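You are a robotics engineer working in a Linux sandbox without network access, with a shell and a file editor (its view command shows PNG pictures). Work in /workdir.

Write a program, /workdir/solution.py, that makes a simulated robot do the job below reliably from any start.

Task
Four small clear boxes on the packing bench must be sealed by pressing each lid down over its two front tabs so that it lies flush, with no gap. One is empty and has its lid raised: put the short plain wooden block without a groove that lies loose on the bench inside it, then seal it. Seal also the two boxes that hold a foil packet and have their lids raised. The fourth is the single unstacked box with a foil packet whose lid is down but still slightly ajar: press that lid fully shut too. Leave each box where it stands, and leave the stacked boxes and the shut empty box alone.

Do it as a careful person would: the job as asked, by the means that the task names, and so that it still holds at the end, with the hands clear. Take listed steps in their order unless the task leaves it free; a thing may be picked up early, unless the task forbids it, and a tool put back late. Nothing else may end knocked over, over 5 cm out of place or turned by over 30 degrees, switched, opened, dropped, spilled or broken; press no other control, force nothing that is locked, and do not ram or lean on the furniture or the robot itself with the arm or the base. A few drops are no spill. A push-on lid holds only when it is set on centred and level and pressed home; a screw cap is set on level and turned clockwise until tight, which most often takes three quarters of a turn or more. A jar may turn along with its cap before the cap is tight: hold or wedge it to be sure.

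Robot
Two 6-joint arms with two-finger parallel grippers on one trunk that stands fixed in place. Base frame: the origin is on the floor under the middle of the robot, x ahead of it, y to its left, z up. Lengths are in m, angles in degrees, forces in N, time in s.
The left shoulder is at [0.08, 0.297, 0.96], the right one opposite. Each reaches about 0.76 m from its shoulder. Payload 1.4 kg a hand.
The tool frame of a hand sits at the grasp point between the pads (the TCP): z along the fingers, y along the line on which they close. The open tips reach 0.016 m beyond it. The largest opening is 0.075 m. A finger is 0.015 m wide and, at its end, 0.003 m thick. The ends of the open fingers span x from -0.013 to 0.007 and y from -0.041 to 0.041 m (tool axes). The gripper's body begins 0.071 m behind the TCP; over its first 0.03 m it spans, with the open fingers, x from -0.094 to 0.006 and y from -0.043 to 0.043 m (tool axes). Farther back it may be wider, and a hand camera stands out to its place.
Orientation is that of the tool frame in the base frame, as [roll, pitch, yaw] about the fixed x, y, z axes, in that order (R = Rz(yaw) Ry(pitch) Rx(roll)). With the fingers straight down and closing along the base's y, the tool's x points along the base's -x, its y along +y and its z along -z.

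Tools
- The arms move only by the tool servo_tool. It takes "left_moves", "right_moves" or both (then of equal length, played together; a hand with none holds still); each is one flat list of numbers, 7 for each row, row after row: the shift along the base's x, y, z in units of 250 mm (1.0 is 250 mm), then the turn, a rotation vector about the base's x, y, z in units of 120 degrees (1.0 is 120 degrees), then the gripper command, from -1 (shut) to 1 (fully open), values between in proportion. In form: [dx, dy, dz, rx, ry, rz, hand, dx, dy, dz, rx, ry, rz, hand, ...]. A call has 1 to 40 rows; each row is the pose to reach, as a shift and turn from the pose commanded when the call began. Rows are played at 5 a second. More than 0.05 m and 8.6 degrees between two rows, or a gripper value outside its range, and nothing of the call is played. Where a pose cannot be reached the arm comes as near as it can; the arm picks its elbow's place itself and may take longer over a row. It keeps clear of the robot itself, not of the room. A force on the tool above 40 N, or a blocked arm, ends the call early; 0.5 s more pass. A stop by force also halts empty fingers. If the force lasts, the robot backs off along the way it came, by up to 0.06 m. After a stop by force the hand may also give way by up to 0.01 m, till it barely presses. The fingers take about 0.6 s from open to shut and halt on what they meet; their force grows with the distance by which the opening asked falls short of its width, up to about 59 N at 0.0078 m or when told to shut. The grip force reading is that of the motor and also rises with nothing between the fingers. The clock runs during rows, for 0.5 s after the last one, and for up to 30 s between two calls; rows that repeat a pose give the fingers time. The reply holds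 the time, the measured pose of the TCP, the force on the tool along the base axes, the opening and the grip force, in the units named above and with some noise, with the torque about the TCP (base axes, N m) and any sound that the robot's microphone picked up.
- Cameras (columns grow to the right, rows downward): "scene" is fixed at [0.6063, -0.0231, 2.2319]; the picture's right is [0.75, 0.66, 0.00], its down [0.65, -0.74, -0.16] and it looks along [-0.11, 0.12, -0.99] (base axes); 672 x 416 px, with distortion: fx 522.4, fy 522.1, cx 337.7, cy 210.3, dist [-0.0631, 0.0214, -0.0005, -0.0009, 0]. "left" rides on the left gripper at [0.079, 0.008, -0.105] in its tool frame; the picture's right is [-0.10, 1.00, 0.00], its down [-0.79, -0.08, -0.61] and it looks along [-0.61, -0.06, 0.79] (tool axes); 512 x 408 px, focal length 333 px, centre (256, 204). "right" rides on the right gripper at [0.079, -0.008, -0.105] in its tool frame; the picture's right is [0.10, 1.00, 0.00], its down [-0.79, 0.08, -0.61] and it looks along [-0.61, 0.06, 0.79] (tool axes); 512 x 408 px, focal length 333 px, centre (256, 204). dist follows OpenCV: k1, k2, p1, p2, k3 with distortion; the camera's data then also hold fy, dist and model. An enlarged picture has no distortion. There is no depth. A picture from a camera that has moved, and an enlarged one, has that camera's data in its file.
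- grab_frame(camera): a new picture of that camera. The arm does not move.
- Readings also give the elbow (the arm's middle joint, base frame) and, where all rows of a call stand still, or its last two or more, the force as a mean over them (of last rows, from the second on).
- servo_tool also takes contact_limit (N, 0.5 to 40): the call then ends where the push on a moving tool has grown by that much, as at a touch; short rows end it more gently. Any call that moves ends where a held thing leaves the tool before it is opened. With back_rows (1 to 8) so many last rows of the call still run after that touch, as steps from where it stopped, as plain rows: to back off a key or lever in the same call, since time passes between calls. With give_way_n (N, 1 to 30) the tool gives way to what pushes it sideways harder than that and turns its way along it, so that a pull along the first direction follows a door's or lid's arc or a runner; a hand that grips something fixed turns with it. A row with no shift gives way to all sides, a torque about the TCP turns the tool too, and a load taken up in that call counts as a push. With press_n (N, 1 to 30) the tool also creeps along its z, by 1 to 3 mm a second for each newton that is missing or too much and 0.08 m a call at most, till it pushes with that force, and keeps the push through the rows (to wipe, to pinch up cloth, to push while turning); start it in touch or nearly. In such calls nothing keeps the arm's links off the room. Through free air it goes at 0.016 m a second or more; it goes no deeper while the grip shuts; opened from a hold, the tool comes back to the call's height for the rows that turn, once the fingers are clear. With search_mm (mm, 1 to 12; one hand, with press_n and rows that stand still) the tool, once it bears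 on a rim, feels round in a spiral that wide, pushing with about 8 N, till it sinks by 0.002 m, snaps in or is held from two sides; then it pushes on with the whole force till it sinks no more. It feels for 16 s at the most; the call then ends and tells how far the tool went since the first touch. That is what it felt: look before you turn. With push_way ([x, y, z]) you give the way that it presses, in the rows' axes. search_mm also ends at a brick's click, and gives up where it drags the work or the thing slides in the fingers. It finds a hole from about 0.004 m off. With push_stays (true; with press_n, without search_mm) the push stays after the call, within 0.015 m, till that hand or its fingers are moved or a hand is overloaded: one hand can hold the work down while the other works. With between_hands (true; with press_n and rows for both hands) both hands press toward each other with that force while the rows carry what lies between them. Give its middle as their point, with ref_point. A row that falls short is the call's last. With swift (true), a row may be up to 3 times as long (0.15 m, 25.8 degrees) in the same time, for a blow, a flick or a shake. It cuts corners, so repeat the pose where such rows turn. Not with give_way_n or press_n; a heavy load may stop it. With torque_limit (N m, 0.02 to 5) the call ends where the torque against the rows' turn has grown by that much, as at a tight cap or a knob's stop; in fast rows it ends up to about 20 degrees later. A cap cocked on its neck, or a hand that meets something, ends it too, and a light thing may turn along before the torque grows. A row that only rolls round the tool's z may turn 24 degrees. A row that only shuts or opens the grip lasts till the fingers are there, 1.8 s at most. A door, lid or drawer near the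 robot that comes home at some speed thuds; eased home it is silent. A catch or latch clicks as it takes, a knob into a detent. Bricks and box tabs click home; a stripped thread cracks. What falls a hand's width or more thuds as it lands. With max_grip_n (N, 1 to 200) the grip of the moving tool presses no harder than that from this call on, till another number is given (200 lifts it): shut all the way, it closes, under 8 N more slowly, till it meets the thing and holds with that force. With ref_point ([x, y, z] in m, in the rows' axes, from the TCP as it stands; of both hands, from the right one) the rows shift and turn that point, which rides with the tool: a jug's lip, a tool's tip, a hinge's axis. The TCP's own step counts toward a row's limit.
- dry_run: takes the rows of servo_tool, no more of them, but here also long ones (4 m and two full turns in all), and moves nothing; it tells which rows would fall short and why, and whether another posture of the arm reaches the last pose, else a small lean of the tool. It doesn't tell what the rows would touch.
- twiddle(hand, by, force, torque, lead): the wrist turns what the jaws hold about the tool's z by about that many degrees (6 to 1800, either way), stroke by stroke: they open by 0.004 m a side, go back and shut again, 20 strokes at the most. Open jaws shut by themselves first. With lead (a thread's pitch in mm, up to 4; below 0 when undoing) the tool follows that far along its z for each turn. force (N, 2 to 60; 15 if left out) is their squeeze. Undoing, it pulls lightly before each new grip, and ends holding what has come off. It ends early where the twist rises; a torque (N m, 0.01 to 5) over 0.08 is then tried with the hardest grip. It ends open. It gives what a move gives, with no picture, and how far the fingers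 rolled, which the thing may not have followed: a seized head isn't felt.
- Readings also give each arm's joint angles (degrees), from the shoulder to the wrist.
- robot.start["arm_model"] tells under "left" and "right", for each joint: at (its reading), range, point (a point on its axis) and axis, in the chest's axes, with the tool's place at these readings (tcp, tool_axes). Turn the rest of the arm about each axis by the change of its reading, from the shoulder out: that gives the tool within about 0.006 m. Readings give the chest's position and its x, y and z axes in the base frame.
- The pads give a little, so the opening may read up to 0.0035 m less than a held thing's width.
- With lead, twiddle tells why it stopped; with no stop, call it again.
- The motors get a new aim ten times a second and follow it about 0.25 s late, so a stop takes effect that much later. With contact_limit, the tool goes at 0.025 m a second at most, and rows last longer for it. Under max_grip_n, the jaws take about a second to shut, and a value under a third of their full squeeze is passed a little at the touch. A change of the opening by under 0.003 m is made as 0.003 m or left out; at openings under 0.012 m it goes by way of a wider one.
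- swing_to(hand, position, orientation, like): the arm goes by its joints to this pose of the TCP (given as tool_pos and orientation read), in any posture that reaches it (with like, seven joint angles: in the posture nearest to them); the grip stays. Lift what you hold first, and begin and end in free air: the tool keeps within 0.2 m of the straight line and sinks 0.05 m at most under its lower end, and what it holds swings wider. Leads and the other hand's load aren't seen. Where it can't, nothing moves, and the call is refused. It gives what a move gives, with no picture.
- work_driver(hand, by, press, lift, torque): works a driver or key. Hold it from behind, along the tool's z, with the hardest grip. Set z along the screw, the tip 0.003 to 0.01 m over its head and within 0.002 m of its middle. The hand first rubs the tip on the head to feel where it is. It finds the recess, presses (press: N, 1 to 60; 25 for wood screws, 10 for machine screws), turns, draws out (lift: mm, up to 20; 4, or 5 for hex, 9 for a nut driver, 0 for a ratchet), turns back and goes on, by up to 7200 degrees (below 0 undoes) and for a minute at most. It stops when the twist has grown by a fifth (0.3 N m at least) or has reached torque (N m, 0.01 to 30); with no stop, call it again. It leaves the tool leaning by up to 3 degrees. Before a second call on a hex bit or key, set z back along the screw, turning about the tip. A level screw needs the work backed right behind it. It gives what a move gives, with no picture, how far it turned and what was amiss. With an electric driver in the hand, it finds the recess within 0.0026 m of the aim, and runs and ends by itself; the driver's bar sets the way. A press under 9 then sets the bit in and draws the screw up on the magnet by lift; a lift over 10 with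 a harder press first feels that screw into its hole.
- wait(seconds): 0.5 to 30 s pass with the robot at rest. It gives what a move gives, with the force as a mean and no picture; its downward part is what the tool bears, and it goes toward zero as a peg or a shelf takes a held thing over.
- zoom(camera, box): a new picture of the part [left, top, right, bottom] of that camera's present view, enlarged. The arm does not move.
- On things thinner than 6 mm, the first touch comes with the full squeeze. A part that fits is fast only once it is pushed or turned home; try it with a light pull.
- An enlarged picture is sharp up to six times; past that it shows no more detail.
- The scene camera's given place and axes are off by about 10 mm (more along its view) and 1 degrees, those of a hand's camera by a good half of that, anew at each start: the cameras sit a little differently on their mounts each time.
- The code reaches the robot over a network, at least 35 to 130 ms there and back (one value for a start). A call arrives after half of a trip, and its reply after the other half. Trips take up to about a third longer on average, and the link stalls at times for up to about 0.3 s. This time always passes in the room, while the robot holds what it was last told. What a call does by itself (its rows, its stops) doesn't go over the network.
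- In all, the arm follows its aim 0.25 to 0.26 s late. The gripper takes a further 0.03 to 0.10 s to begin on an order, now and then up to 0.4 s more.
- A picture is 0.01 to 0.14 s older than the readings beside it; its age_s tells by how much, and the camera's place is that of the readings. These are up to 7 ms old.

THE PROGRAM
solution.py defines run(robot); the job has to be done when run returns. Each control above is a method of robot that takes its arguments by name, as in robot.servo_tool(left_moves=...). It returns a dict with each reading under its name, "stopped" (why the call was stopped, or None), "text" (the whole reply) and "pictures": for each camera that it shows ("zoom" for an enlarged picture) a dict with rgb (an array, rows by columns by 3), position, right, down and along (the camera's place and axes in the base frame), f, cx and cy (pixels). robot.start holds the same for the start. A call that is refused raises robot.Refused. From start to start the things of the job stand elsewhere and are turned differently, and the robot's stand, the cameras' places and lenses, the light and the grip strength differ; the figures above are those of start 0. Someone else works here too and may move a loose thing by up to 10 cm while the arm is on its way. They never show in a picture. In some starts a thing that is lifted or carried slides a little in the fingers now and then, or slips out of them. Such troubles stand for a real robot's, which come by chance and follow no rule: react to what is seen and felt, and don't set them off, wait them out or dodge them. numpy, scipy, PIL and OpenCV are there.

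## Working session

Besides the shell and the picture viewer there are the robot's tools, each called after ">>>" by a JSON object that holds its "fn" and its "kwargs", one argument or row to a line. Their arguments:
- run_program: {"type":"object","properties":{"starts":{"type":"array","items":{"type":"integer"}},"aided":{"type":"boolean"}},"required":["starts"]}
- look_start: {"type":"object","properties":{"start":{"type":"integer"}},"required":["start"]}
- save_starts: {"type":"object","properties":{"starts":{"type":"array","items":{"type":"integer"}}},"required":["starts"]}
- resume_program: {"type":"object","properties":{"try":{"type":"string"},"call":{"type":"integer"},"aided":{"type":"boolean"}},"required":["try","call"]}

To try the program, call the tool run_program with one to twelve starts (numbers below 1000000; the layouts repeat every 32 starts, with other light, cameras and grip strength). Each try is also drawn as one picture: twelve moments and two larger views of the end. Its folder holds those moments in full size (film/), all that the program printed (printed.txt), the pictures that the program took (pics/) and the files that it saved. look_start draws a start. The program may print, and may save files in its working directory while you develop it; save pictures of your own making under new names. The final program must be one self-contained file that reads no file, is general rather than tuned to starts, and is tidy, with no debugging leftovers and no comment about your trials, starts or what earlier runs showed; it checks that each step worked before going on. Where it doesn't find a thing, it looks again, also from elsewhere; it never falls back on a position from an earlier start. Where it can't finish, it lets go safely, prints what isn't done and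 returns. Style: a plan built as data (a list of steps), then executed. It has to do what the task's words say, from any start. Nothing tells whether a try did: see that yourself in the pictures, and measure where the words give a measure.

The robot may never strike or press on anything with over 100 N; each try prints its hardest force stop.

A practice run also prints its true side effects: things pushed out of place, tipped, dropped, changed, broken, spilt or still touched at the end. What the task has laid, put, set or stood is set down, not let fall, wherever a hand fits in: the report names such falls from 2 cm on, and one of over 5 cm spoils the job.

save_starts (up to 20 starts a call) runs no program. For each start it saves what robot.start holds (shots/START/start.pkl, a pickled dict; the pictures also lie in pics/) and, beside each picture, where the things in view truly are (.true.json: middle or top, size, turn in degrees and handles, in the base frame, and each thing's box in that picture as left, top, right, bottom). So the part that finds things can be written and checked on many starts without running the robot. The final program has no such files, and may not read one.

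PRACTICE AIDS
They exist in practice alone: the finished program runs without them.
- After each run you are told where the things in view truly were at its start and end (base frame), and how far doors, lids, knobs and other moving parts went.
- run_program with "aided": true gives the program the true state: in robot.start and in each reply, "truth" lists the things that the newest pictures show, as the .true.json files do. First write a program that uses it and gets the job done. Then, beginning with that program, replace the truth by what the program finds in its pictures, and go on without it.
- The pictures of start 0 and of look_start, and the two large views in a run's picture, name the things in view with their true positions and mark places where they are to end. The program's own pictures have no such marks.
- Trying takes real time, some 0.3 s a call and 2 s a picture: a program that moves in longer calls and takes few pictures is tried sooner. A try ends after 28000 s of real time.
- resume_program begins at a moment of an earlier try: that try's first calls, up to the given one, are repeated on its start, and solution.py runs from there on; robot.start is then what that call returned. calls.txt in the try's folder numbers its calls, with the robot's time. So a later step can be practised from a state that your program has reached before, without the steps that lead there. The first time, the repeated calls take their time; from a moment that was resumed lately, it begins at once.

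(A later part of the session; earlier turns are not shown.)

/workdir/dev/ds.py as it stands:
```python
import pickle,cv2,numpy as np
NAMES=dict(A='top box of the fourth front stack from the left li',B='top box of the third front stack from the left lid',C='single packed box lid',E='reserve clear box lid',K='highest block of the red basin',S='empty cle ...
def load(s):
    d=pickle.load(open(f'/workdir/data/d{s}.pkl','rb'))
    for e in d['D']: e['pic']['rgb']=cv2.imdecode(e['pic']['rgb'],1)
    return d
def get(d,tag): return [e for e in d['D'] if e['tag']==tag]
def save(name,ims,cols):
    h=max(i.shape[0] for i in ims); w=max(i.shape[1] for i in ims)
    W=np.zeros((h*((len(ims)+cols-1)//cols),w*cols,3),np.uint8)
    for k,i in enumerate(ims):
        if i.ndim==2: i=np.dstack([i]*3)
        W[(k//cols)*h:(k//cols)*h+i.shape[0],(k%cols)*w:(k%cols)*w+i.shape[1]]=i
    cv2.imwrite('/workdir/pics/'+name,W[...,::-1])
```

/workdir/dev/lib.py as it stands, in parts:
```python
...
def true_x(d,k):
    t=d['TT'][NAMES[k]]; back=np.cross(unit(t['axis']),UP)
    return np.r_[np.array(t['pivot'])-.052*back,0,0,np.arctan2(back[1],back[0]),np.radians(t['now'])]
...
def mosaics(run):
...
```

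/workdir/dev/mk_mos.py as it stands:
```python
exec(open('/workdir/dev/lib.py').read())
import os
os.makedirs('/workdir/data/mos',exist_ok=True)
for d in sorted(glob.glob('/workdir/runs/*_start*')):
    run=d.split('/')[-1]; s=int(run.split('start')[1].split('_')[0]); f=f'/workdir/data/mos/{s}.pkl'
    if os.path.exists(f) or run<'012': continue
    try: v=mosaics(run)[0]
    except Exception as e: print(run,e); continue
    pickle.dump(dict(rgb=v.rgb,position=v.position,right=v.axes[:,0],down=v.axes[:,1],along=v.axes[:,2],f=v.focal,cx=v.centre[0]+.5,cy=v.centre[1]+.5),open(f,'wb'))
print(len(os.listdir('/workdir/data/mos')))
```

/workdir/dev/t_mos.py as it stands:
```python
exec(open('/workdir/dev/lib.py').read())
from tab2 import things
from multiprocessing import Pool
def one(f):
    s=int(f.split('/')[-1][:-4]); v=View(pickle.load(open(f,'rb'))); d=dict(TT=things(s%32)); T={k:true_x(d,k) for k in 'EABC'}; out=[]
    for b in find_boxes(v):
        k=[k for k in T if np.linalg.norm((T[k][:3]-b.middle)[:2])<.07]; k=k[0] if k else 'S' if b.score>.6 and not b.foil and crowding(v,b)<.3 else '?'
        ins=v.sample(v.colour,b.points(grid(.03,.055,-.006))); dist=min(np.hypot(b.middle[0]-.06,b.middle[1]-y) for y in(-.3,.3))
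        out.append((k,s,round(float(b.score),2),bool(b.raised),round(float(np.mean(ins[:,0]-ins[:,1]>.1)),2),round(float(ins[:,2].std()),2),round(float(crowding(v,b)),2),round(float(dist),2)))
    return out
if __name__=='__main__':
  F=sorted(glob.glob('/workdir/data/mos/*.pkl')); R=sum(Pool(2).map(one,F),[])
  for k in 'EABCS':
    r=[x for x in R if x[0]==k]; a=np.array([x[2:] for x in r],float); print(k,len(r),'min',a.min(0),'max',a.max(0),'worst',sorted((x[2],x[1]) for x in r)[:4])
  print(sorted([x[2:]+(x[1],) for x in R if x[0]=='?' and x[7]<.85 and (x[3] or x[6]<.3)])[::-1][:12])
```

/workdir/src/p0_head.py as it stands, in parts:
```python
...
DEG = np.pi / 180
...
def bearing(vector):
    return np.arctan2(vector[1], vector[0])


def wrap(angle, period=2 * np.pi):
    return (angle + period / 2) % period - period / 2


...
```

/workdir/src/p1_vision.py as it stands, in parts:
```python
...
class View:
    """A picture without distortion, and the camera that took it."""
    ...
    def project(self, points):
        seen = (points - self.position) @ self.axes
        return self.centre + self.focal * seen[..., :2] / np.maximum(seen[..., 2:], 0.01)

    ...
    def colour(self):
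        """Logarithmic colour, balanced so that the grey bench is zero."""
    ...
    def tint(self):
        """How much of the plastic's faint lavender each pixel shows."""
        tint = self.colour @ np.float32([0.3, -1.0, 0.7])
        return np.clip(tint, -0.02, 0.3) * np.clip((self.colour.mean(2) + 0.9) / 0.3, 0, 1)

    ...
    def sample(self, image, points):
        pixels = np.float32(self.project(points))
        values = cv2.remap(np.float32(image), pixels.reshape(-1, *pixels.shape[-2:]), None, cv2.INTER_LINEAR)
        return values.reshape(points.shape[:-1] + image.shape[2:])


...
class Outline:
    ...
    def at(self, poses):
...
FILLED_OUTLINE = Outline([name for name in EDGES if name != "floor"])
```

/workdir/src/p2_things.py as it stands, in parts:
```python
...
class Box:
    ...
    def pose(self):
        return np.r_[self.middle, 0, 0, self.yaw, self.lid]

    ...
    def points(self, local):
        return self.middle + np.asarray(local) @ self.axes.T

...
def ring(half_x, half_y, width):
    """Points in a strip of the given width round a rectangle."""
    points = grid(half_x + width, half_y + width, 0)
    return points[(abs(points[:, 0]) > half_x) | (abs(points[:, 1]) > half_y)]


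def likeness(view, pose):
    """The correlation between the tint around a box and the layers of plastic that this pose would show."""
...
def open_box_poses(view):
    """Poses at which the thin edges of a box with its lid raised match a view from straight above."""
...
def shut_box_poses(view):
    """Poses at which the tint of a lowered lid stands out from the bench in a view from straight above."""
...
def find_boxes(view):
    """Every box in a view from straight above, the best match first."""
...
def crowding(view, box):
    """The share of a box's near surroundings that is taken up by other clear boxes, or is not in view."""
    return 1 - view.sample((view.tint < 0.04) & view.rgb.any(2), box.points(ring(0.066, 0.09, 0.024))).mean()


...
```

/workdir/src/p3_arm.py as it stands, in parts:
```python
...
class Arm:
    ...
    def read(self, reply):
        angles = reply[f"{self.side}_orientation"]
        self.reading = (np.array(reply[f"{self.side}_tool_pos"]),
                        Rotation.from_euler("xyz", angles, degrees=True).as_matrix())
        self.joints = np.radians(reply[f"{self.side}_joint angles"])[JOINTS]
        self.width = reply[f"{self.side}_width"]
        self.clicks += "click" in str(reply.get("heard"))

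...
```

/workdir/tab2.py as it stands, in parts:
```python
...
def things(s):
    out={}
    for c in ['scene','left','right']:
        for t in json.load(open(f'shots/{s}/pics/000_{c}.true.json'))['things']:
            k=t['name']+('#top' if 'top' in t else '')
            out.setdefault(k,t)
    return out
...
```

```bash
cd /workdir && cat src/p3_arm.py src/p4_plan.py
```

```text
# ---------------------------------------------------------------- the arms

OPEN, SHUT = 0.075, 0.0                     # openings of the fingers
TIP = np.array([0.0, 0.0, 0.016])           # the fingertips in tool axes
SAFE_HEIGHT = BENCH + 0.175                 # above this a hand clears all that stands on the bench
TOP_SPEED = 0.235                           # m/s, just under what the rows of a move allow
JOINTS = [0, 1, 3, 4, 5, 6]                 # the joints that move, of the seven that are read
STIFFNESS = np.array([80.0, 80, 80, 10, 10, 10])                    # N m per radian
FRICTION = np.array([0, 0.7, 0.5, 0, 0, 0]) * DEG                   # lag before a joint bears a load
OVER_FINGERS = [106, 0, 406, 239]           # the part of a hand camera's picture that is enlarged
ROBOT_BODY = [([0.06, 0, 0.83], [0.105, 0.43, 0.029]),              # middle and half sizes of the deck
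              ([0.06, 0.3, 0.93], [0.055, 0.055, 0.07]),            # and of the arms' feet on it
              ([0.06, -0.3, 0.93], [0.055, 0.055, 0.07])]


def hand_balls(opening):
    """Balls (x, y, z, radius in tool axes) that fill the fingers, the gripper's body and its camera."""
    balls = []
    for z, radius in ((0.014, 0.002), (0.002, 0.003), (-0.011, 0.004), (-0.024, 0.006),
                      (-0.04, 0.009), (-0.06, 0.012)):
        for x, side in product(np.linspace(0.006 - radius, 0.8 * z - 0.018 + radius, 3), (-1, 1)):
            balls.append((x, side * (opening / 2 + radius), z, radius))
    balls += [(x, y, -0.086, 0.017) for x in (-0.079, -0.044, -0.009) for y in (-0.038, 0, 0.038)]
    balls += [(-0.044, 0, -0.125, 0.04), (-0.044, 0, -0.175, 0.055),
              (0.03, 0, -0.125, 0.012), (0.085, 0, -0.12, 0.025)]
    return np.array(balls)


def clearance(position, axes, balls, solids):
    """The least distance between balls that ride with the tool and the solids, for one pose or many."""
    centres = position[..., None, :] + balls[:, :3] @ axes.swapaxes(-1, -2)
    least = np.inf
    for middle, solid_axes, half in solids:
        if np.max(abs((position - middle) @ solid_axes) - half, axis=-1).min() > 0.2:
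            continue
        beyond = abs((centres - middle) @ solid_axes) - half
        distance = np.linalg.norm(np.maximum(beyond, 0), axis=-1) + np.minimum(beyond.max(-1), 0)
        least = np.minimum(least, (distance - balls[:, 3]).min(-1))
    return least


def lowest(position, axes, opening=OPEN):
    """The height of the hand's lowest point."""
    balls = hand_balls(opening)
    return position[..., 2] + (axes[..., 2, :] @ balls[:, :3].T - balls[:, 3]).min(-1)


def overhead(position, axes):
    """The same pose, raised as far as needed to clear everything on the bench."""
    return position + UP * max(0, SAFE_HEIGHT - lowest(position, axes)), axes


class Linkage:
    """Kinematics of an arm: a turntable, three parallel joints, a side bend and a roll."""

    def __init__(self, model, chest):
        self.home = np.radians(model["at"])[JOINTS]
        self.limits = np.radians(model["range"])[JOINTS]
        self.points = np.array(model["point"])[JOINTS] + chest
        self.ways = unit(np.array(model["axis"])[JOINTS])
        self.tcp = np.array(model["tcp"]) + chest
        self.tool = turn(turn_of(np.transpose(model["tool_axes"])))
        self.base, shoulder, elbow, wrist, bend, roll = self.points
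        outward = unit(np.cross(self.ways[1], UP))
        knuckle = bend + self.ways[4] * ((roll - bend) @ self.ways[4])
        self.shoulder = np.array([(shoulder - self.base) @ outward, shoulder[2]])
        self.lengths = [np.hypot(link @ outward, link[2])
                        for link in np.diff([shoulder, elbow, wrist, knuckle], axis=0)]
        self.hand = self.tool.T @ (self.tcp - knuckle)
        self.signs = np.sign([self.ways[0, 2], 1, 1, 1, self.ways[4] @ outward, self.ways[5] @ self.tool[:, 2]])
        self.zeros = np.zeros(6)
        self.zeros = self.home - self.inverse(self.tcp, self.tool)
        self.limits[2, 0] = self.zeros[2] + 8 * DEG         # the elbow is never quite stretched

    def forward(self, joints):
        position, axes = self.tcp, self.tool
        for point, rotation in zip(self.points[::-1], turn(self.ways * (joints - self.home)[:, None])[::-1]):
            position, axes = point + rotation @ (position - point), rotation @ axes
        return position, axes

    def inverse(self, position, axes):
        """The joint angles for one pose or many; the elbow is straight where it is out of reach."""
        upper, fore, last = self.lengths
        knuckle = position - axes @ self.hand
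        dx, dy = np.moveaxis(knuckle - self.base, -1, 0)[:2]
        swing = np.arctan2(dy, dx)
        local = turn(-swing[..., None] * UP) @ axes
        pitch = np.arctan2(local[..., 0, 2], local[..., 2, 2]) % (2 * np.pi)
        side = np.arcsin(np.clip(local[..., 1, 2], -1, 1))
        roll = np.arctan2(local[..., 1, 0], local[..., 1, 1])
        out = np.hypot(dx, dy) - self.shoulder[0] - last * np.sin(pitch)
        rise = knuckle[..., 2] - self.shoulder[1] - last * np.cos(pitch)
        elbow = np.arccos(np.clip((out ** 2 + rise ** 2 - upper ** 2 - fore ** 2) / (2 * upper * fore), -1, 1))
        lift = np.arctan2(out, rise) - np.arctan2(fore * np.sin(elbow), upper + fore * np.cos(elbow))
        return self.zeros + self.signs * np.stack([swing, lift, elbow, pitch - lift - elbow, side, roll], -1)

    def jacobian(self, joints, point):
        """How a point that rides with the tool shifts (three rows) and turns (three rows) with each joint."""
        position, axes = self.forward(joints)
        columns = []
        for nudge in 1e-4 * np.eye(6):
            moved, turned = self.forward(joints + nudge)
            rotation = turned @ axes.T
            columns.append(np.r_[moved + rotation @ (point - position) - point, turn_of(rotation)] / 1e-4)
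        return np.transpose(columns)


class HandCamera:
    """A hand's camera; where it really sits on its mount is read off the open fingers."""

    # A finger's edge as the camera sees it, in tool axes: up the outside and down the pad.
    FINGER = np.array([[6.5, 53.5, -34], [6.5, 44.6, -11.4], [6.5, 40.3, 14.5], [6.5, 39.0, 16],
                       [5.6, 37.5, 16], [-4.3, 37.5, 16], [-24, 37.5, -8.5]]) / 1000

    def __init__(self, picture, position, axes):
        self.mount = View(picture)
        self.mount.position = axes.T @ (self.mount.position - position)
        self.mount.axes = axes.T @ self.mount.axes
        self.shift = np.zeros(3)
        self.brightness = 0

    def calibrate(self, rgb):
        self.brightness = self.brightness + np.log(np.float32(rgb).mean(2) + 40)
        brightness = cv2.GaussianBlur(self.brightness, (0, 0), 1.0)
        edge = np.concatenate([np.linspace(a, b, 2 + int(np.linalg.norm(b - a) / 0.002), endpoint=False)
                               for a, b in zip(self.FINGER, self.FINGER[1:])])

        def contrast(shifts):
            total = 0
            for side in (-1, 1):
                pixels = self.mount.project(edge * [1, side, 1] - shifts[:, None])
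                outward = unit(np.gradient(pixels, axis=1))[..., ::-1] * [-side, side]
                outside, inside = (cv2.remap(brightness, np.float32(pixels + gap * outward), None, cv2.INTER_LINEAR)
                                   for gap in (2, -2))
                total = total + (outside - inside).mean(1)
            return total

        self.shift = maximise(contrast, self.shift, [0.005] * 3, 600, 10)[1]


class Arm:
    """One arm.  Its poses are true ones: what it has learnt of its joints' errors is allowed for."""

    def __init__(self, robot, side):
        self.robot, self.side = robot, side
        self.linkage = Linkage(robot.start["arm_model"][side], robot.start["chest position"])
        self.clicks = 0
        self.read(robot.start)
        self.ordered, self.ordered_pose, self.opening = self.joints, self.reading, OPEN
        self.camera = HandCamera(robot.start["pictures"][side], *self.reading)
        self.errors = np.zeros(9)           # of the six joints' zeros and of the arm's place
        spread = np.r_[np.array([1.2, 0.7, 2, 2, 2, 2]) * DEG, 0.015, 0.015, 0.005]
        true_at_home = np.eye(9)
        true_at_home[6:, :6] = -self.linkage.jacobian(self.joints, self.reading[0])[:3]
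        self.doubt = true_at_home @ np.diag(spread ** 2) @ true_at_home.T
        self.place = None                   # "parked", or the box that it has just looked at
        self.trail = []                     # the joint angles that it has gone through

    def read(self, reply):
        angles = reply[f"{self.side}_orientation"]
        self.reading = (np.array(reply[f"{self.side}_tool_pos"]),
                        Rotation.from_euler("xyz", angles, degrees=True).as_matrix())
        self.joints = np.radians(reply[f"{self.side}_joint angles"])[JOINTS]
        self.width = reply[f"{self.side}_width"]
        self.clicks += "click" in str(reply.get("heard"))

    def pose(self, joints=None):
        position, axes = self.linkage.forward((self.joints if joints is None else joints) + self.errors[:6])
        return position + self.errors[6:], axes

    def tip(self):
        position, axes = self.pose()
        return position + axes @ TIP

    def holds_block(self):
        return self.opening == SHUT and 0.016 < self.width < 0.03

    def solve(self, position, axes):
        return self.linkage.inverse(position - self.errors[6:], axes) - self.errors[:6]

    def margin(self, position, axes):
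        """How far the joints stay from their limits; negative where a pose is out of reach."""
        joints, (low, high) = self.solve(position, axes), self.linkage.limits.T
        truly_bent = joints[..., 2] + self.errors[2] - low[2]
        return np.minimum(np.minimum(joints - low, high - joints).min(-1), truly_bent)

    def knuckle(self, position, axes):
        """Where the wrist bends aside, and the normal of the arm's plane through that point."""
        knuckle = position - axes @ self.linkage.hand
        return knuckle, unit(np.cross(UP, knuckle - self.errors[6:] - self.linkage.base))

    def room(self, position, axes, balls, solids):
        """The clearance from the solids and the robot of the hand and of the wrist's motor beside it."""
        shift = self.pose()[0] - self.reading[0]
        solids = solids + [(middle + shift, np.eye(3), half) for middle, half in ROBOT_BODY]
        knuckle, normal = self.knuckle(position, axes)
        motor = knuckle + 0.06 * unit(np.cross(axes[..., 2], normal))
        return np.minimum(clearance(position, axes, balls, solids),
                          clearance(motor, axes, np.array([[0, 0, 0, 0.047]]), solids))

    def aim(self, position, axes):
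        """The joint angles for a pose; the hand is tilted outward where it does not reach otherwise."""
        tilts = np.arange(0, 60) * DEG
        tilted = turn(tilts[:, None] * unit(np.cross(position - self.linkage.base, UP))) @ axes
        ease = np.minimum(self.margin(position, tilted), 1.5 * DEG) - 0.05 * tilts
        return self.solve(position, tilted[ease.argmax()])

    def leverage(self, point):
        """How a point that rides with the tool moves with each of the arm's errors."""
        return np.c_[self.linkage.jacobian(self.joints + self.errors[:6], point - self.errors[6:]), np.eye(6, 3)]

    def uncertainty(self, point, noise):
        """How far off the place and turn of a thing may seem when seen from the present pose."""
        leverage = self.leverage(point)
        return np.sqrt(np.diag(leverage @ self.doubt @ leverage.T) + noise ** 2)

    def learn(self, point, discrepancy, noise):
        """Kalman update from a thing that seems to lie off by discrepancy; gives the part now explained."""
        leverage = self.leverage(point)
        gain = self.doubt @ leverage.T @ np.linalg.inv(leverage @ self.doubt @ leverage.T + np.diag(noise ** 2))
        self.errors = self.errors - gain @ discrepancy
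        self.doubt = self.doubt - gain @ leverage @ self.doubt
        return leverage @ gain @ discrepancy

    def look(self, sharp=False):
        """A picture of the hand's camera, with the place and axes that the camera truly has."""
        view = View(self.robot.grab_frame(camera=self.side)["pictures"][self.side])
        mount = self.camera.mount
        if self.width > OPEN - 0.001:
            self.camera.calibrate(view.rgb)
        if sharp:
            view.paste(View(self.robot.zoom(camera=self.side, box=OVER_FINGERS)["pictures"]["zoom"]))
        axes = turn(turn_of(view.axes @ mount.axes.T))
        settled = view.position - axes @ mount.position, axes
        self.joints = self.joints + wrap(self.linkage.inverse(*settled) - self.linkage.inverse(*self.reading))
        self.reading = settled
        position, axes = self.pose()
        view.position, view.axes = position + axes @ (mount.position + self.camera.shift), axes @ mount.axes
        return view

    def follow(self, waypoints, speed=0.2, opening=None, pause=0):
        """Go through the given joint angles; raises Trouble where the robot cuts the move short."""
        self.opening = self.opening if opening is None else opening
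        self.place = None
        low, high = self.linkage.limits.T
        waypoints = np.clip(waypoints, low + 0.5 * DEG, high - 0.5 * DEG)
        path = []
        for start, end in zip([self.ordered, *waypoints], waypoints):
            poses = [self.linkage.forward(joints) for joints in np.linspace(start, end, 5)]
            shift, angle = 4 * np.max([apart(*pair) for pair in zip(poses, poses[1:])], axis=0)
            path += list(np.linspace(start, end, int(max(5 * shift / speed, angle / (7.5 * DEG))) + 2)[1:])
        path += path[-1:] * pause
        for first in range(0, len(path), 40):
            moves = []
            for joints in path[first:first + 40]:
                position, axes = self.linkage.forward(joints)
                moves += [*(position - self.ordered_pose[0]) / 0.25,
                          *turn_of(axes @ self.ordered_pose[1].T) / (120 * DEG), 2 * self.opening / OPEN - 1]
            reply = self.robot.servo_tool(**{f"{self.side}_moves": [float(value) for value in moves]})
            self.read(reply)
            if reply["stopped"] or "out of reach" in reply["text"]:
                self.give_up(reply["stopped"] or "out of reach")
            self.ordered, self.ordered_pose = joints, (position, axes)
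            self.trail += path[first:first + 40]

    def give_up(self, reason):
        """After a move that was cut short, the next one counts from where the arm has got to."""
        self.ordered, self.ordered_pose = self.joints, self.reading
        raise Trouble(f"the {self.side} arm did not finish its move ({reason})")

    def straight(self, *corners):
        """Poses along straight lines between the given ones; the hand turns as suits its joints."""
        poses = []
        for start, end in zip(corners, corners[1:]):
            first, last = self.aim(*start), self.aim(*end)
            count = 1 + int(max(apart(start, end)[0] / 0.018, abs(last - first).max() / (5 * DEG)))
            poses += [(start[0] + share * (end[0] - start[0]), self.pose(first + share * (last - first))[1])
                      for share in np.arange(1, count + 1) / count]
        return poses

    def glide(self, *poses, speed=0.1, opening=None):
        """Go in straight lines through the given poses."""
        self.follow([self.aim(*pose) for pose in self.straight(self.pose(self.ordered), *poses)], speed, opening)

    def edge_to(self, position, axes):
        """A short move that makes up for the lag of the joints, as it was at the end of the last one."""
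        lag = np.clip(self.ordered - self.joints, -2.5 * DEG, 2.5 * DEG)
        self.follow([self.aim(position, axes) + lag], 0.05, pause=1)

    def grip(self, opening):
        self.follow([self.ordered], opening=opening, pause=3)

    def rise(self):
        pose = self.pose(self.ordered)
        if lowest(*pose) < SAFE_HEIGHT - 0.01:
            self.glide(overhead(*pose), speed=0.2)

    def travel(self, position, axes, opening):
        """Go up, then across by the joints, to the safe height over a pose."""
        self.rise()
        first, last = self.ordered, self.aim(*overhead(position, axes))
        shares = np.linspace(0, 1, 2 + int(abs(last - first).max() / (12 * DEG)))[1:]
        self.follow([self.aim(*overhead(*self.pose(first + share * (last - first)))) for share in shares],
                    opening=opening, pause=2)
        if np.any(apart(self.ordered_pose, self.reading) > np.array([0.025, 4 * DEG])):
            self.give_up("it came to rest elsewhere")

    def park(self):
        """Fold the arm away to its own side, out of the overhead camera's view of the bench."""
        if self.place != "parked":
            swing = turn(UP * np.sign(self.linkage.base[1]) * 85 * DEG)
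            self.travel(self.linkage.base + swing @ [0.24, 0, 0.14], swing @ turn([0, 160 * DEG, 0]), OPEN)
            self.place = "parked"


# ---------------------------------------------------------------- choosing poses

IMPOSSIBLE = 1000.0                         # the cost of a pose that is out of reach
AROUND_BLOCK, OFF_BLOCK = 0.048, 0.036      # openings to take the block and to let it go
SWEEP_RADIUS = 0.084                        # from the hinge to where a raised lid is pushed over
AHEAD_OF_FINGERS = [0, -0.27, 1]            # the middle of a hand camera's free view, in its axes
CARRY_HEIGHT = BENCH + RIM + 0.02           # of the block's lowest corner


@dataclass
class Choice:
    cost: float
    position: np.ndarray
    axes: np.ndarray
    detail: object = None

    def pose(self, shift=0.0):
        if self.cost >= IMPOSSIBLE:
            raise Trouble("it is out of reach")
        return self.position + shift, self.axes


def cheapest(costs, positions, axes, details=None):
    best = int(np.argmin(costs))
    return Choice(costs[best], positions[best], axes[best], None if details is None else details[best])


def options(*values):
    """All combinations of the values, as one array for each."""
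    return np.array(list(product(*values)), float).T


def pointing(arm, target, tilt, lean, roll):
    """Tool axes that point down, tilted away from the arm's base, leant aside and rolled (degrees)."""
    angles = np.column_stack([180 - tilt, lean, roll])
    return turn(UP * bearing(target - arm.linkage.base)) @ Rotation.from_euler("YXZ", angles, degrees=True).as_matrix()


def strain(arm, position, axes, opening, solids):
    """The cost of coming near a joint's limit, the bench or a solid."""
    margin = arm.margin(position, axes)
    gap = np.minimum(arm.room(position, axes, hand_balls(opening), solids),
                     lowest(position, axes, opening) - BENCH + 0.009)
    return (np.square(np.clip(6 - margin / DEG, 0, 6) / 3) + IMPOSSIBLE * (margin < 0)
            + np.square(np.maximum(0.012 - gap, 0) / 0.005))


def effort(arm, position, axes):
    return np.linalg.norm(arm.solve(position, axes) - arm.joints, axis=-1) / (150 * DEG)


def choose_lookout(arm, box, used=(), distance=0.25):
    """A pose from which the hand's camera sees a box steeply from the front, and not along a used way."""
    tilt, lean, roll = options(range(-15, 75, 5), range(-45, 46, 15), range(-110, 111, 10))
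    axes, mount = pointing(arm, box.middle, tilt, lean, roll), arm.camera.mount
    ways = axes @ unit(mount.axes @ AHEAD_OF_FINGERS)
    position = box.middle - axes @ mount.position
    distance = np.maximum((SAFE_HEIGHT - lowest(position, axes)) / np.maximum(-ways[:, 2], 0.1), distance)
    position = position - distance[:, None] * ways
    cost = np.arccos(ways @ box.axes @ unit([0.45, 0, -1])) / (20 * DEG) + distance / 0.06
    cost += strain(arm, position, axes, OPEN, []) + effort(arm, position, axes)
    cost += sum(5 * (ways @ way > np.cos(15 * DEG)) for way in used)
    return cheapest(cost, position, axes, ways)


def choose_sweep(arm, box, solids):
    """A pose with the shut fingertips behind a raised lid; the detail is their place along the hinge."""
    choices = []
    tilt, lean, roll = options(range(-10, 65, 5), range(-30, 31, 15), range(-105, 106, 15))
    axes = pointing(arm, box.middle, tilt, lean, roll)
    for sideways, gap in product((-0.045, 0, 0.045), (0.018, 0.028, 0.04)):
        behind, *on_the_way = (box.on_lid(angle, SWEEP_RADIUS, sideways, above) - axes @ TIP
                               for angle, above in ((box.lid, gap), (50 * DEG, 0), (15 * DEG, 0)))
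        cost = np.hypot(tilt, lean) / 30 + abs(sideways) / 0.04 + gap / 0.02 + effort(arm, behind, axes)
        cost += strain(arm, behind - 0.004 * box.axes[:, 0], axes, SHUT, solids + box.cover())
        cost += sum(strain(arm, position, axes, SHUT, solids + box.body()) for position in on_the_way)
        choices.append(cheapest(cost, behind, axes, [sideways] * len(cost)))
    return min(choices, key=lambda choice: choice.cost)


def choose_press(arm, box, radius, solids):
    """A steep pose with the shut fingertips on the lid, at about the given distance from the hinge.

    The fingertips are kept near the arm's own plane, so that the push does not work the box sideways.
    """
    tilt, lean, roll, sideways, nearer = options(range(0, 84, 2), range(-15, 16, 3), range(-105, 106, 15),
                                                 (-0.02, 0, 0.02), (0, 0.006))
    axes = pointing(arm, box.middle, tilt, lean, roll)
    spot = box.on_lid(box.lid, radius) + np.column_stack([-nearer, sideways]) @ box.axes[:, :2].T
    position = spot - axes @ TIP
    knuckle, normal = arm.knuckle(position, axes)
    off_plane = np.sum(normal * (spot - knuckle), axis=1)
    cost = tilt / 15 + abs(lean) / 20 + abs(sideways) / 0.04 + nearer / 0.004 + effort(arm, position, axes)
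    cost += 1.5 * (1 - abs(axes[:, :, 0] @ box.axes[:, 1])) + abs(off_plane) * tilt
    cost += strain(arm, position - 0.003 * UP, axes, SHUT, [])
    few = np.argsort(cost)[:2000]
    cost = cost[few] + strain(arm, position[few] - 0.003 * UP, axes[few], SHUT, solids + box.body())
    return cheapest(cost, position[few], axes[few])


def choose_laying(arm, box, held, solids, most_turn=np.pi):
    """The pose that lays the held block (given in tool axes) on a box's floor, leaning away from the lid."""
    end, lean, skew, back = options((-90, 90), range(10, 55, 5), range(-20, 21, 10), (-0.014, -0.007, 0, 0.007, 0.014))
    lying = box.axes @ Rotation.from_euler("ZYZ", np.column_stack([skew, -lean, end]), degrees=True).as_matrix()
    corners = CORNERS @ lying.swapaxes(1, 2) @ box.axes
    middle = box.points(np.column_stack([back, 0 * back, 0.004 - RIM - corners[..., 2].min(1)]))
    axes = lying @ held.axes.T
    position = middle - axes @ held.middle
    solids = solids + box.walls() + box.cover()
    room = HINGE - 0.008 - abs(back) - corners[..., 0].max(1)
    cost = lean / 30 + abs(skew) / 20 + np.square(np.maximum(0.018 - room, 0) / 0.005)
    cost += strain(arm, position, axes, OFF_BLOCK, solids) + strain(arm, position + 0.04 * UP, axes, OFF_BLOCK, solids)
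    cost += IMPOSSIBLE * (np.linalg.norm(turn_of(axes @ arm.pose()[1].T), axis=1) > most_turn)
    return cheapest(cost + 0.5 * effort(arm, position, axes), position, axes)


def carrying(held, position, axes, lift=0.0):
    """The same pose, at the height at which the held block clears a rim."""
    return position + UP * (CARRY_HEIGHT + lift - (position + held.corners @ axes.T)[:, 2].min()), axes


def choose_route(arm, box, held, start, goal, solids):
    """The poses that carry the held block to just in front of its goal, as low as the lids around allow."""
    block = [[*held.middle + along * held.axes[:, 0], 0.016] for along in np.linspace(-0.036, 0.036, 5)]
    balls = np.r_[hand_balls(BLOCK[1]), block]
    padded = [(middle, axes, np.add(half, 0.018)) for middle, axes, half in solids + box.cover()]
    routes = []
    for ahead, lift, turn_first in product((0.03, 0.05, 0.08), (0, 0.02, 0.045, 0.12), (0, 1)):
        front = goal[0] - ahead * box.axes[:, 0], goal[1]
        way = arm.straight(start, *turn_first * [((start[0] + front[0]) / 2, goal[1])], front)
        way = [carrying(held, *pose, lift) for pose in (start, *way)]
        gaps = arm.room(*map(np.array, zip(*way)), balls, padded)
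        tightness = np.square(np.maximum(0.012 - gaps[1:].min(), 0) / 0.006)
        routes.append((tightness + lift / 0.015 + ahead / 0.1 - turn_first / 2, way))
    return min(routes, key=lambda route: route[0])[1]


def backing_off(axes):
    """The way back from a grasp that keeps the block in the hand camera's view."""
    return axes @ [0.3, 0, -1]


def choose_grasp(arm, block, box, solids):
    """A grasp across the block that also suits laying it in the box; the detail is the block in tool axes."""
    choices = []
    around = solids + box.cover() + (box.walls() if box.surrounds(block.middle) else box.body())
    end, lean, aside = options((0, 180), range(-30, 31, 5), (-0.01, -0.006, 0, 0.006, 0.01))
    lying = block.axes @ Rotation.from_euler("ZX", np.column_stack([end, lean]), degrees=True).as_matrix()
    offsets = np.outer(aside, block.axes[:, 1]) + np.outer(0.012 * abs(np.sin(lean * DEG)), UP)
    for pitch, along in product(np.arange(-40, 41, 10) * DEG, (-0.014, 0, 0.014)):
        in_hand = turn([0, np.pi - pitch, 0]).T
        held = Block(TIP - in_hand @ [along, 0, 0.005 * (1 + abs(np.sin(pitch))) - BLOCK[2] / 2], in_hand)
        axes = lying @ in_hand.T
        position = block.middle - axes @ held.middle + offsets
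        hover = position + 0.05 * backing_off(axes)
        cost = abs(pitch) / (25 * DEG) + abs(along) / 0.006 + np.square(lean / 12) + abs(aside) / 0.004
        cost += effort(arm, position, axes) + choose_laying(arm, box, held, solids).cost
        cost += strain(arm, position, axes, AROUND_BLOCK, around)
        cost += strain(arm, position + 0.04 * UP, axes, BLOCK[1], around)
        cost += sum(strain(arm, hover + rise * UP, axes, OPEN, around) for rise in (0, 0.05))
        choices.append(cheapest(cost, position, axes, [held] * len(cost)))
    return min(choices, key=lambda choice: choice.cost)
```

```bash
cd /workdir && cat runs/030_start500064/printed.txt; cat > /tmp/d1.py <<'E'
exec(open('/workdir/dev/lib.py').read())
ms=mosaics('030_start500064')
print(len(ms))
for i,v in enumerate(ms):
    print('mosaic',i)
    im=v.rgb.copy()
    for b in find_boxes(v):
        print(b.middle,round(np.degrees(b.yaw)),round(np.degrees(b.lid)),round(b.score,2),b.foil,round(crowding(v,b),2))
    for p in shut_box_poses(v):
        print('  shut',p[:3],np.degrees(p[5]).round(),round(likeness(v,p),2))
    cv2.imwrite(f'/tmp/m{i}.png',im[...,::-1])
    c=v.project(np.array([0.749,0.452,0.787])).astype(int)
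    crop=lambda a:cv2.resize(a[max(c[1]-130,0):c[1]+130,max(c[0]-130,0):c[0]+130],None,fx=2,fy=2)
    t=np.uint8(np.clip(v.tint/0.1,0,1)*255)
    cv2.imwrite(f'/tmp/c{i}.png',np.hstack([crop(im[...,::-1]),crop(np.dstack([t]*3)),crop(np.dstack([np.uint8(v.glare)*255]*3))]))
E
python /tmp/d1.py
```

```text
done: look over the bench
done: put the block into the empty box
done: lower the lid of the empty box
done: press home the lid of the empty box
done: lower the lid of the first open box
done: press home the lid of the first open box
done: lower the lid of the second open box
done: press home the lid of the second open box
could not press home the lid of the ajar box: it was not found
could not press home the lid of the ajar box: it was not found
could not press home the lid of the ajar box: it was not found
could not press home the lid of the ajar box: it was not found
could not press home the lid of the ajar box: it was not found
done: clear the hands
NOT DONE: press home the lid of the ajar box
2
mosaic 0
[ 0.669 -0.012  0.789] 49 84 0.89 False 0.09
[0.48  0.107 0.792] 49 79 0.83 True 0.12
[0.398 0.463 0.787] 138 4 0.77 False 0.07
[0.324 0.265 0.795] 49 81 0.75 True 0.12
[0.758 0.488 0.775] 224 82 0.67 True 0.0
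[0.692 0.782 0.783] 226 87 0.47 False 0.64
[0.923 0.558 0.797] 49 82 0.41 True 0.49
[0.749 0.035 0.787] 87 4 0.38 False 0.01
[0.804 0.666 0.796] 48 82 0.26 True 0.61
[0.555 0.185 0.787] 48 4 0.24 False 0.14
[0.882 0.727 0.782] 317 88 0.13 True 0.83
[0.463 0.372 0.772] 139 83 0.07 False 0.25
[0.997 0.658 0.804] 229 84 -0.03 False 0.77
  shut [0.398 0.463 0.787] 138.0 0.77
  shut [0.754 0.482 0.787] 45.0 0.63
  shut [0.611 0.274 0.787] 315.0 0.69
  shut [0.507 0.136 0.787] 48.0 0.38
  shut [0.357 0.265 0.787] 321.0 0.32
  shut [0.316 0.301 0.787] 324.0 0.24
  shut [0.357 0.417 0.787] 138.0 0.46
  shut [0.432 0.502 0.787] 138.0 0.31
  shut [ 0.71  -0.014  0.787] 318.0 0.28
  shut [0.555 0.185 0.787] 48.0 0.24
  shut [0.667 0.023 0.787] 318.0 0.25
  shut [0.749 0.035 0.787] 87.0 0.38
mosaic 1
[ 0.669 -0.012  0.788] 49 84 0.89 False 0.09
[0.479 0.107 0.795] 50 79 0.84 True 0.11
[0.324 0.265 0.796] 49 81 0.75 True 0.12
[0.758 0.489 0.775] 225 82 0.68 True 0.0
[0.398 0.46  0.787] 138 4 0.66 False 0.44
[0.85  0.659 0.787] 117 4 0.47 True 0.74
[0.93  0.565 0.79 ] 49 81 0.37 True 0.51
[0.642 0.189 0.784] 141 77 0.29 False 0.35
[0.463 0.369 0.789] 138 84 0.04 False 0.26
[0.997 0.659 0.804] 227 84 0.04 False 0.86
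  shut [0.754 0.482 0.787] 45.0 0.64
  shut [0.398 0.46  0.787] 138.0 0.66
  shut [0.611 0.274 0.787] 315.0 0.67
  shut [0.507 0.136 0.787] 48.0 0.39
  shut [0.357 0.265 0.787] 321.0 0.32
  shut [0.357 0.417 0.787] 135.0 0.5
  shut [0.316 0.301 0.787] 324.0 0.23
  shut [ 0.71  -0.014  0.787] 318.0 0.28
  shut [0.85  0.659 0.787] 117.0 0.47
  shut [0.555 0.185 0.787] 48.0 0.24
  shut [0.667 0.023 0.787] 318.0 0.26
  shut [0.444 0.444 0.787] 27.0 0.25
```

View /tmp/m0.png

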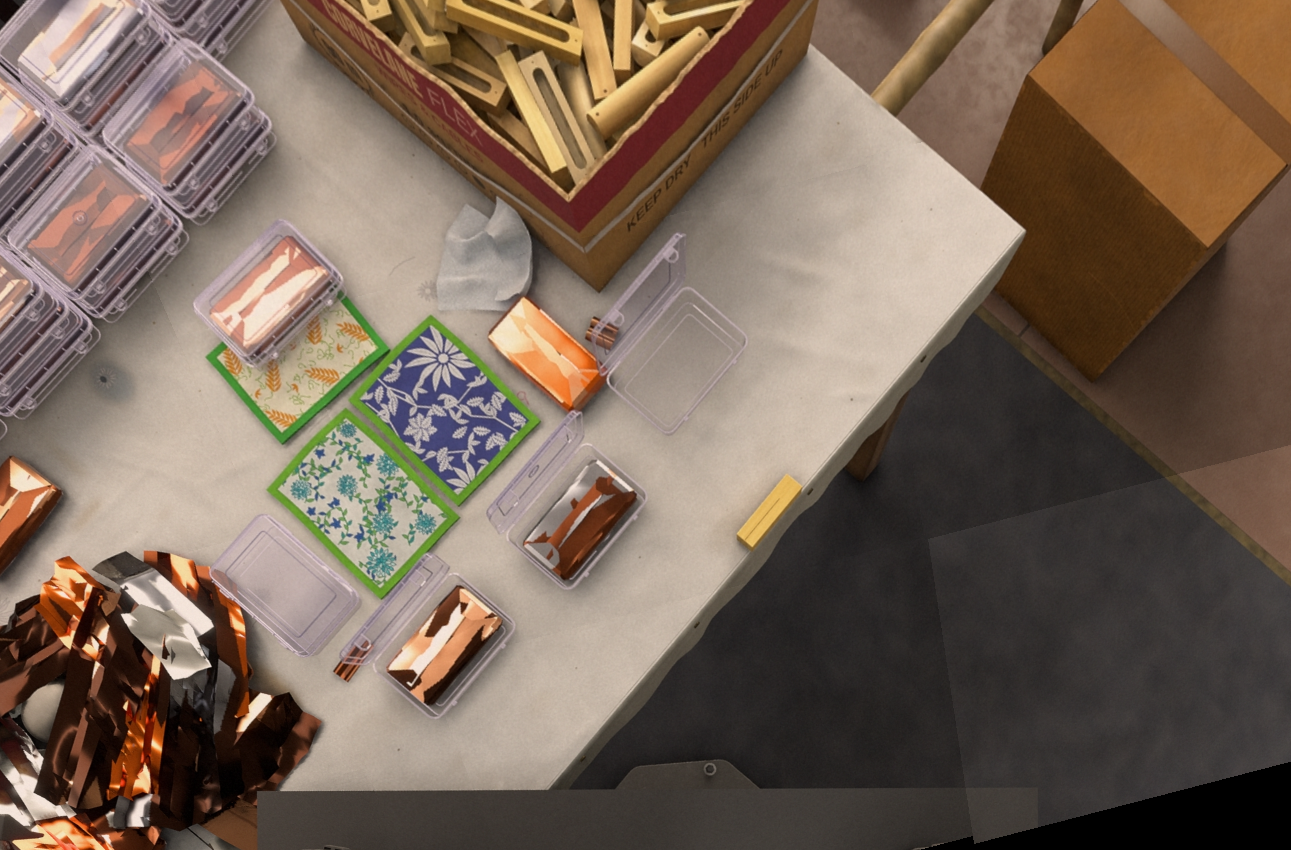

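View /tmp/c0.png

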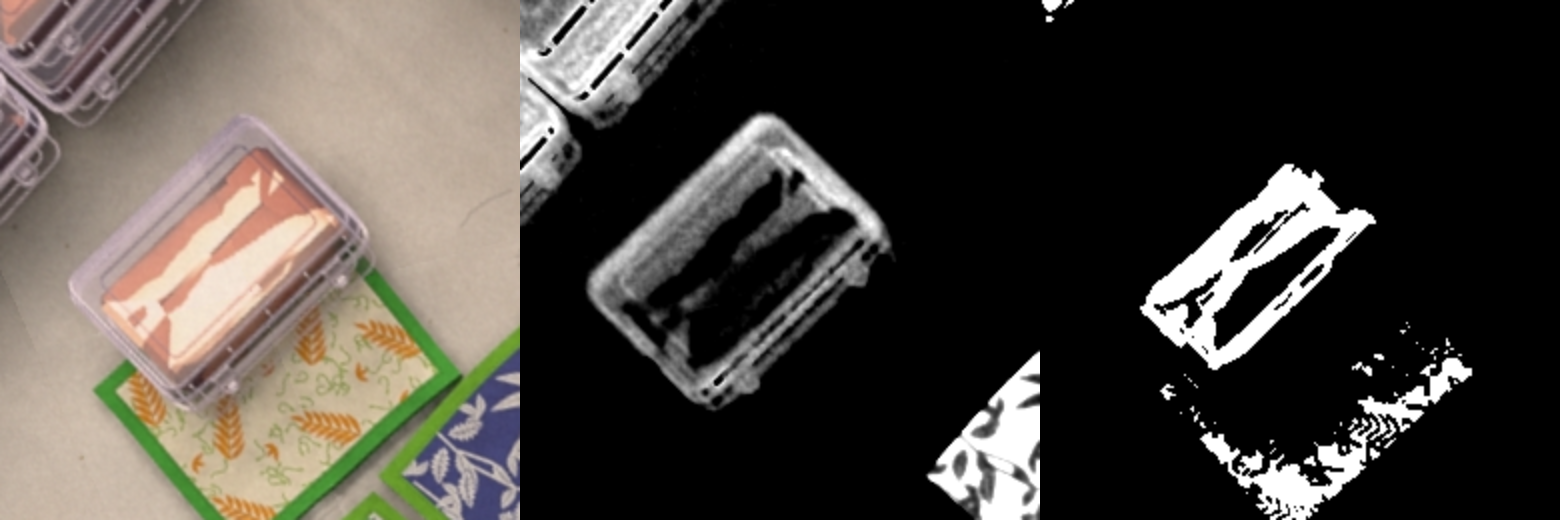

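```bash
cd /workdir && python dev/mk_mos.py; rm -f data/mos/9.pkl; ls data/mos | tr '\n' ' '; nproc; cat > dev/t_cand.py <<'E'
# cache all candidate poses per mosaic
exec(open('/workdir/dev/lib.py').read())
from tab2 import things
from multiprocessing import Pool
import os
os.makedirs('/workdir/data/cand',exist_ok=True)
def one(f):
    s=int(f.split('/')[-1][:-4]); g=f'/workdir/data/cand/{s}.pkl'
    if os.path.exists(g): return
    v=View(pickle.load(open(f,'rb')))
    pickle.dump([*open_box_poses(v),*shut_box_poses(v)],open(g,'wb'))
if __name__=='__main__':
    Pool(2).map(one,sorted(glob.glob('/workdir/data/mos/*.pkl')))
    for k in 'EABC':
        X=[true_x(dict(TT=things(s)),k) for s in range(32)]
        print(k,sorted(round(np.degrees(wrap(x[5]-bearing(x[:3])))) for x in X))
E
time python dev/t_cand.py
```

```text
47
118.pkl 12.pkl 128029.pkl 1281.pkl 12813.pkl 150.pkl 160006.pkl 192016.pkl 22.pkl 25.pkl 2562.pkl 3.pkl 31.pkl 32.pkl 320020.pkl 32019.pkl 36.pkl 37.pkl 38.pkl 4.pkl 40.pkl 42.pkl 43.pkl 48.pkl 49.pkl 50.pkl 500007.pkl 500011.pkl 500034.pkl 500035.pkl 500064.pkl 53.pkl 55.pkl 56.pkl 57.pkl 60.pkl 62.pkl 63.pkl 64015.pkl 64026.pkl 67.pkl 7687.pkl 78.pkl 86.pkl 89.pkl 96027.pkl 2
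E [-18, -4, 4, 9, 10, 13, 20, 21, 21, 22, 22, 24, 25, 25, 25, 29, 33, 35, 39, 42, 44, 48, 49, 49, 49, 50, 50, 50, 51, 51, 51, 52]
A [-57, -50, -46, -45, -43, -43, -42, -40, -40, -40, -38, -38, -36, -36, -35, -35, -27, -12, -12, -7, 1, 5, 5, 6, 6, 7, 8, 8, 8, 10, 11, 13]
B [-45, -34, -25, -21, -21, -17, -16, -15, -13, -12, -11, -11, -7, -7, -7, -3, 6, 13, 13, 24, 31, 33, 34, 34, 35, 35, 35, 36, 36, 36, 37, 39]
C [-31, -25, -19, -17, -17, -16, -14, -14, -13, -13, -13, -13, -11, -11, -11, -9, -5, -1, 0, 4, 8, 10, 10, 10, 10, 11, 11, 11, 11, 12, 13, 14]
real	1m8.886s
user	2m7.995s
sys	0m3.572s
```

```bash
cd /workdir && cat > dev/t_cand2.py <<'E'
exec(open('/workdir/dev/lib.py').read())
from tab2 import things
from multiprocessing import Pool
def lik2(view, pose):
    pixels = view.project(FILLED_OUTLINE.at(pose[None])[0][0])
    border = 0.03 * view.focal / np.linalg.norm(pose[:3] - view.position)
    (left, top), (right, bottom) = np.int32(np.clip([pixels.min(0) - border, pixels.max(0) + border], 0, 9999))
    seen = np.clip(view.tint[top:bottom, left:right], 0, 0.08)
    if not seen.size:
        return 0.0
    rim, _, lid, *_ = edges = np.split(np.int32(np.round(pixels - [left, top])), 5)
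    layers = [cv2.polylines(np.zeros_like(seen), [edge], True, 1.0, 1 + int(border / 20)) for edge in edges]
    layers += [cv2.fillConvexPoly(np.zeros_like(seen), face, weight) for face, weight in ((rim, 0.1), (lid, 1.0))]
    drawn = cv2.GaussianBlur(np.minimum(sum(layers), 2), (0, 0), 1.0)
    near = cv2.distanceTransform(np.uint8(drawn == 0), cv2.DIST_L2, 3) < border
    red = view.colour[top:bottom, left:right, 0]
    glare = (layers[-2] > 0) & ((red > np.percentile(red[near & (layers[-2] == 0)], 75) + 0.08) | (view.rgb[top:bottom, left:right, 0] > 250))
    near &= ~glare
    return np.corrcoef(drawn[near], seen[near])[0, 1] if seen[near].any() else 0.0
def one(f):
    s=int(f.split('/')[-1][:-4]); v=View(pickle.load(open(f,'rb'))); d=dict(TT=things(s%32)); T={k:true_x(d,k) for k in 'EABC'}
    out=[]
    for p in pickle.load(open(f'/workdir/data/cand/{s}.pkl','rb')):
        b=Box(p[:3],*p[5:])
        k=[k for k in T if np.linalg.norm((T[k][:3]-b.middle)[:2])<.09]
        if not k: continue
        k=k[0]; ok=b.raised==(k!='C') and abs(wrap(b.yaw-T[k][5]))<10*DEG
        r=v.sample(v.tint,b.points(ring(.036,.06,.009)))
        out.append((s,k,ok,b.raised,likeness(v,p),lik2(v,p),np.median(r),np.percentile(r,25),p))
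    return out
if __name__=='__main__':
    R=sum(Pool(2).map(one,sorted(glob.glob('/workdir/data/mos/*.pkl'))),[])
    for k in 'EABC':
        rows=[]
        for s in sorted({r[0] for r in R}):
            row=[s]
            for c in (4,5):
                g=max([r for r in R if r[0]==s and r[1]==k and r[2]],key=lambda r:r[c])
                bad=[r for r in R if r[0]==s and r[1]==k and (not r[2] or np.linalg.norm((r[8]-g[8])[:2])>.012)]
                b=max(bad,key=lambda r:r[c]) if bad else [0]*9
                row+=[g[c],g[c]-b[c]]
            rows.append(row+[g[6],g[7]])
        a=np.array(rows); print(k,'lik,margin,lik2,margin2,cov50,cov25\n min',a[:,1:].min(0),'\n med',np.median(a[:,1:],0),'\n max',a[:,1:].max(0))
        print(a[np.argsort(a[:,4])[:4]])
E
python dev/t_cand2.py 2>&1 | grep -v Warn
```

```text
E lik,margin,lik2,margin2,cov50,cov25
 min [ 0.829  0.137  0.827  0.141 -0.014 -0.018] 
 med [0.92  0.444 0.922 0.446 0.02  0.003] 
 max [0.943 0.656 0.947 0.656 0.046 0.013]
[[    53.         0.899      0.141      0.899      0.141      0.008      0.004]
 [500035.         0.92       0.137      0.927      0.141      0.03       0.008]
 [  1281.         0.935      0.158      0.943      0.17       0.033      0.012]
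 [    12.         0.916      0.175      0.928      0.195      0.035      0.003]]
A lik,margin,lik2,margin2,cov50,cov25
 min [ 0.696  0.102  0.695  0.11  -0.003 -0.012] 
 med [0.878 0.313 0.879 0.308 0.019 0.   ] 
 max [0.937 0.539 0.933 0.543 0.033 0.016]
[[   57.        0.871     0.102     0.86      0.11      0.009    -0.009]
 [64026.        0.872     0.117     0.879     0.118     0.026     0.009]
 [ 1281.        0.92      0.113     0.93      0.118     0.027     0.002]
 [  118.        0.881     0.129     0.871     0.127     0.007    -0.006]]
B lik,margin,lik2,margin2,cov50,cov25
 min [ 0.762  0.065  0.797  0.053 -0.    -0.01 ] 
 med [0.904 0.251 0.918 0.259 0.037 0.007] 
 max [0.937 0.509 0.942 0.508 0.054 0.022]
[[    78.         0.856      0.067      0.878      0.053      0.052      0.005]
 [    60.         0.922      0.065      0.929      0.072      0.044      0.009]
 [160006.         0.896      0.125      0.911      0.126      0.033      0.008]
 [    22.         0.921      0.141      0.922      0.141      0.043      0.007]]
C lik,margin,lik2,margin2,cov50,cov25
 min [ 0.63  -0.045  0.68  -0.03   0.032  0.019] 
 med [0.863 0.33  0.855 0.33  0.064 0.047] 
 max [0.917 0.453 0.919 0.473 0.096 0.073]
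[[500064.         0.63      -0.045      0.777     -0.03       0.056      0.02 ]
 [500011.         0.731     -0.003      0.769      0.011      0.054      0.031]
 [128029.         0.685      0.05       0.68       0.046      0.042      0.021]
 [    32.         0.721      0.056      0.725      0.081      0.04       0.023]]
```

```bash
cd /workdir && cat dev/ed.py; cat dev/t_acc.py; python dev/t_mos.py 2>&1 | grep -v Warn; time python dev/t_acc.py 2>&1 | tail -20
```

```text
def sub(f,pairs):
    s=open(f).read()
    for a,b in pairs:
        if isinstance(a,tuple):
            i=s.index(a[0]); j=s.index(a[1],i) if a[1] else len(s); s=s[:i]+b+s[j:]
        else:
            assert s.count(a)==1,(a,s.count(a)); s=s.replace(a,b)
    open(f,'w').write(s)
exec(open('/workdir/dev/lib.py').read())
R=[]
for f in sorted(glob.glob('/workdir/data/r0*_*.pkl')):
    n=f.split('/r')[-1][:-4]
    if n<'017' or n in('022_43','023_43'): continue
    for e in loadr(n)['D']:
        if e['tag'].startswith('look'):
            v=View(e['pic']); x=e['x']; O=FILLED_OUTLINE if e['box']['foil'] else EMPTY_OUTLINE; m=O.match(v,x[None])[0]
            R.append((x[6]>RAISED,m,m+likeness(v,x),np.median(v.sample(v.tint,Box(x[:3],*x[5:]).points(ring(.036,.06,.009))))))
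R=np.array(R,float)
for r in (1,0): a=R[R[:,0]==r]; print(r,len(a),np.sort(a[:,1])[:4],np.sort(a[:,2])[:4],np.sort(a[:,3])[[0,1,2,-3,-2,-1]])
E 46 min [0.83 1.   0.   0.03 0.   0.27] max [0.94 1.   0.   0.11 0.12 0.67] worst [(0.83, 67), (0.84, 43), (0.85, 160006), (0.85, 320020)]
A 46 min [0.7  1.   0.51 0.32 0.   0.26] max [0.94 1.   0.94 0.69 0.21 0.59] worst [(0.7, 78), (0.75, 500011), (0.75, 500064), (0.77, 32)]
B 46 min [0.76 1.   0.48 0.32 0.   0.31] max [0.94 1.   0.63 0.68 0.12 0.55] worst [(0.76, 500035), (0.79, 500011), (0.8, 64015), (0.81, 32)]
C 46 min [0.67 0.   0.41 0.11 0.   0.68] max [0.92 1.   1.   0.27 0.17 0.8 ] worst [(0.67, 500064), (0.69, 128029), (0.72, 32), (0.72, 78)]
S 41 min [0.77 0.   0.   0.03 0.   0.34] max [0.96 0.   0.   0.07 0.24 0.56] worst [(0.77, 500064), (0.78, 32), (0.8, 500011), (0.81, 128029)]
[(0.49, True, 0.06, 0.24, 0.55, 0.77, 500011), (0.49, False, 0.04, 0.19, 0.24, 0.38, 160006), (0.48, False, 0.06, 0.18, 0.25, 0.48, 55), (0.47, True, 0.13, 0.26, 0.64, 0.79, 500064), (0.46, False, 0.04, 0.23, 0.19, 0.38, 12), (0.46, False, 0.04, 0.18, 0.27, 0.47, 3), (0.45, False, 0.04, 0.19, 0.25, 0.39, 48), (0.44, False, 0.05, 0.2, 0.24, 0.39, 86), (0.43, False, 0.0, 0.1, 0.29, 0.32, 60), (0.42, False, 0.04, 0.2, 0.29, 0.29, 500007), (0.41, False, 0.05, 0.21, 0.23, 0.39, 22), (0.41, False, 0.05, 0.18, 0.2, 0.42, 56)]
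1 144 [0.149 0.27  0.272 0.306] [0.56  0.732 0.766 0.801] [-0.014 -0.013 -0.012  0.007  0.007  0.007]
0 125 [0.188 0.239 0.249 0.25 ] [0.348 1.001 1.041 1.063] [-0.014  0.032  0.038  0.079  0.081  0.085]
real	1m28.337s
user	1m27.420s
sys	0m1.054s
```

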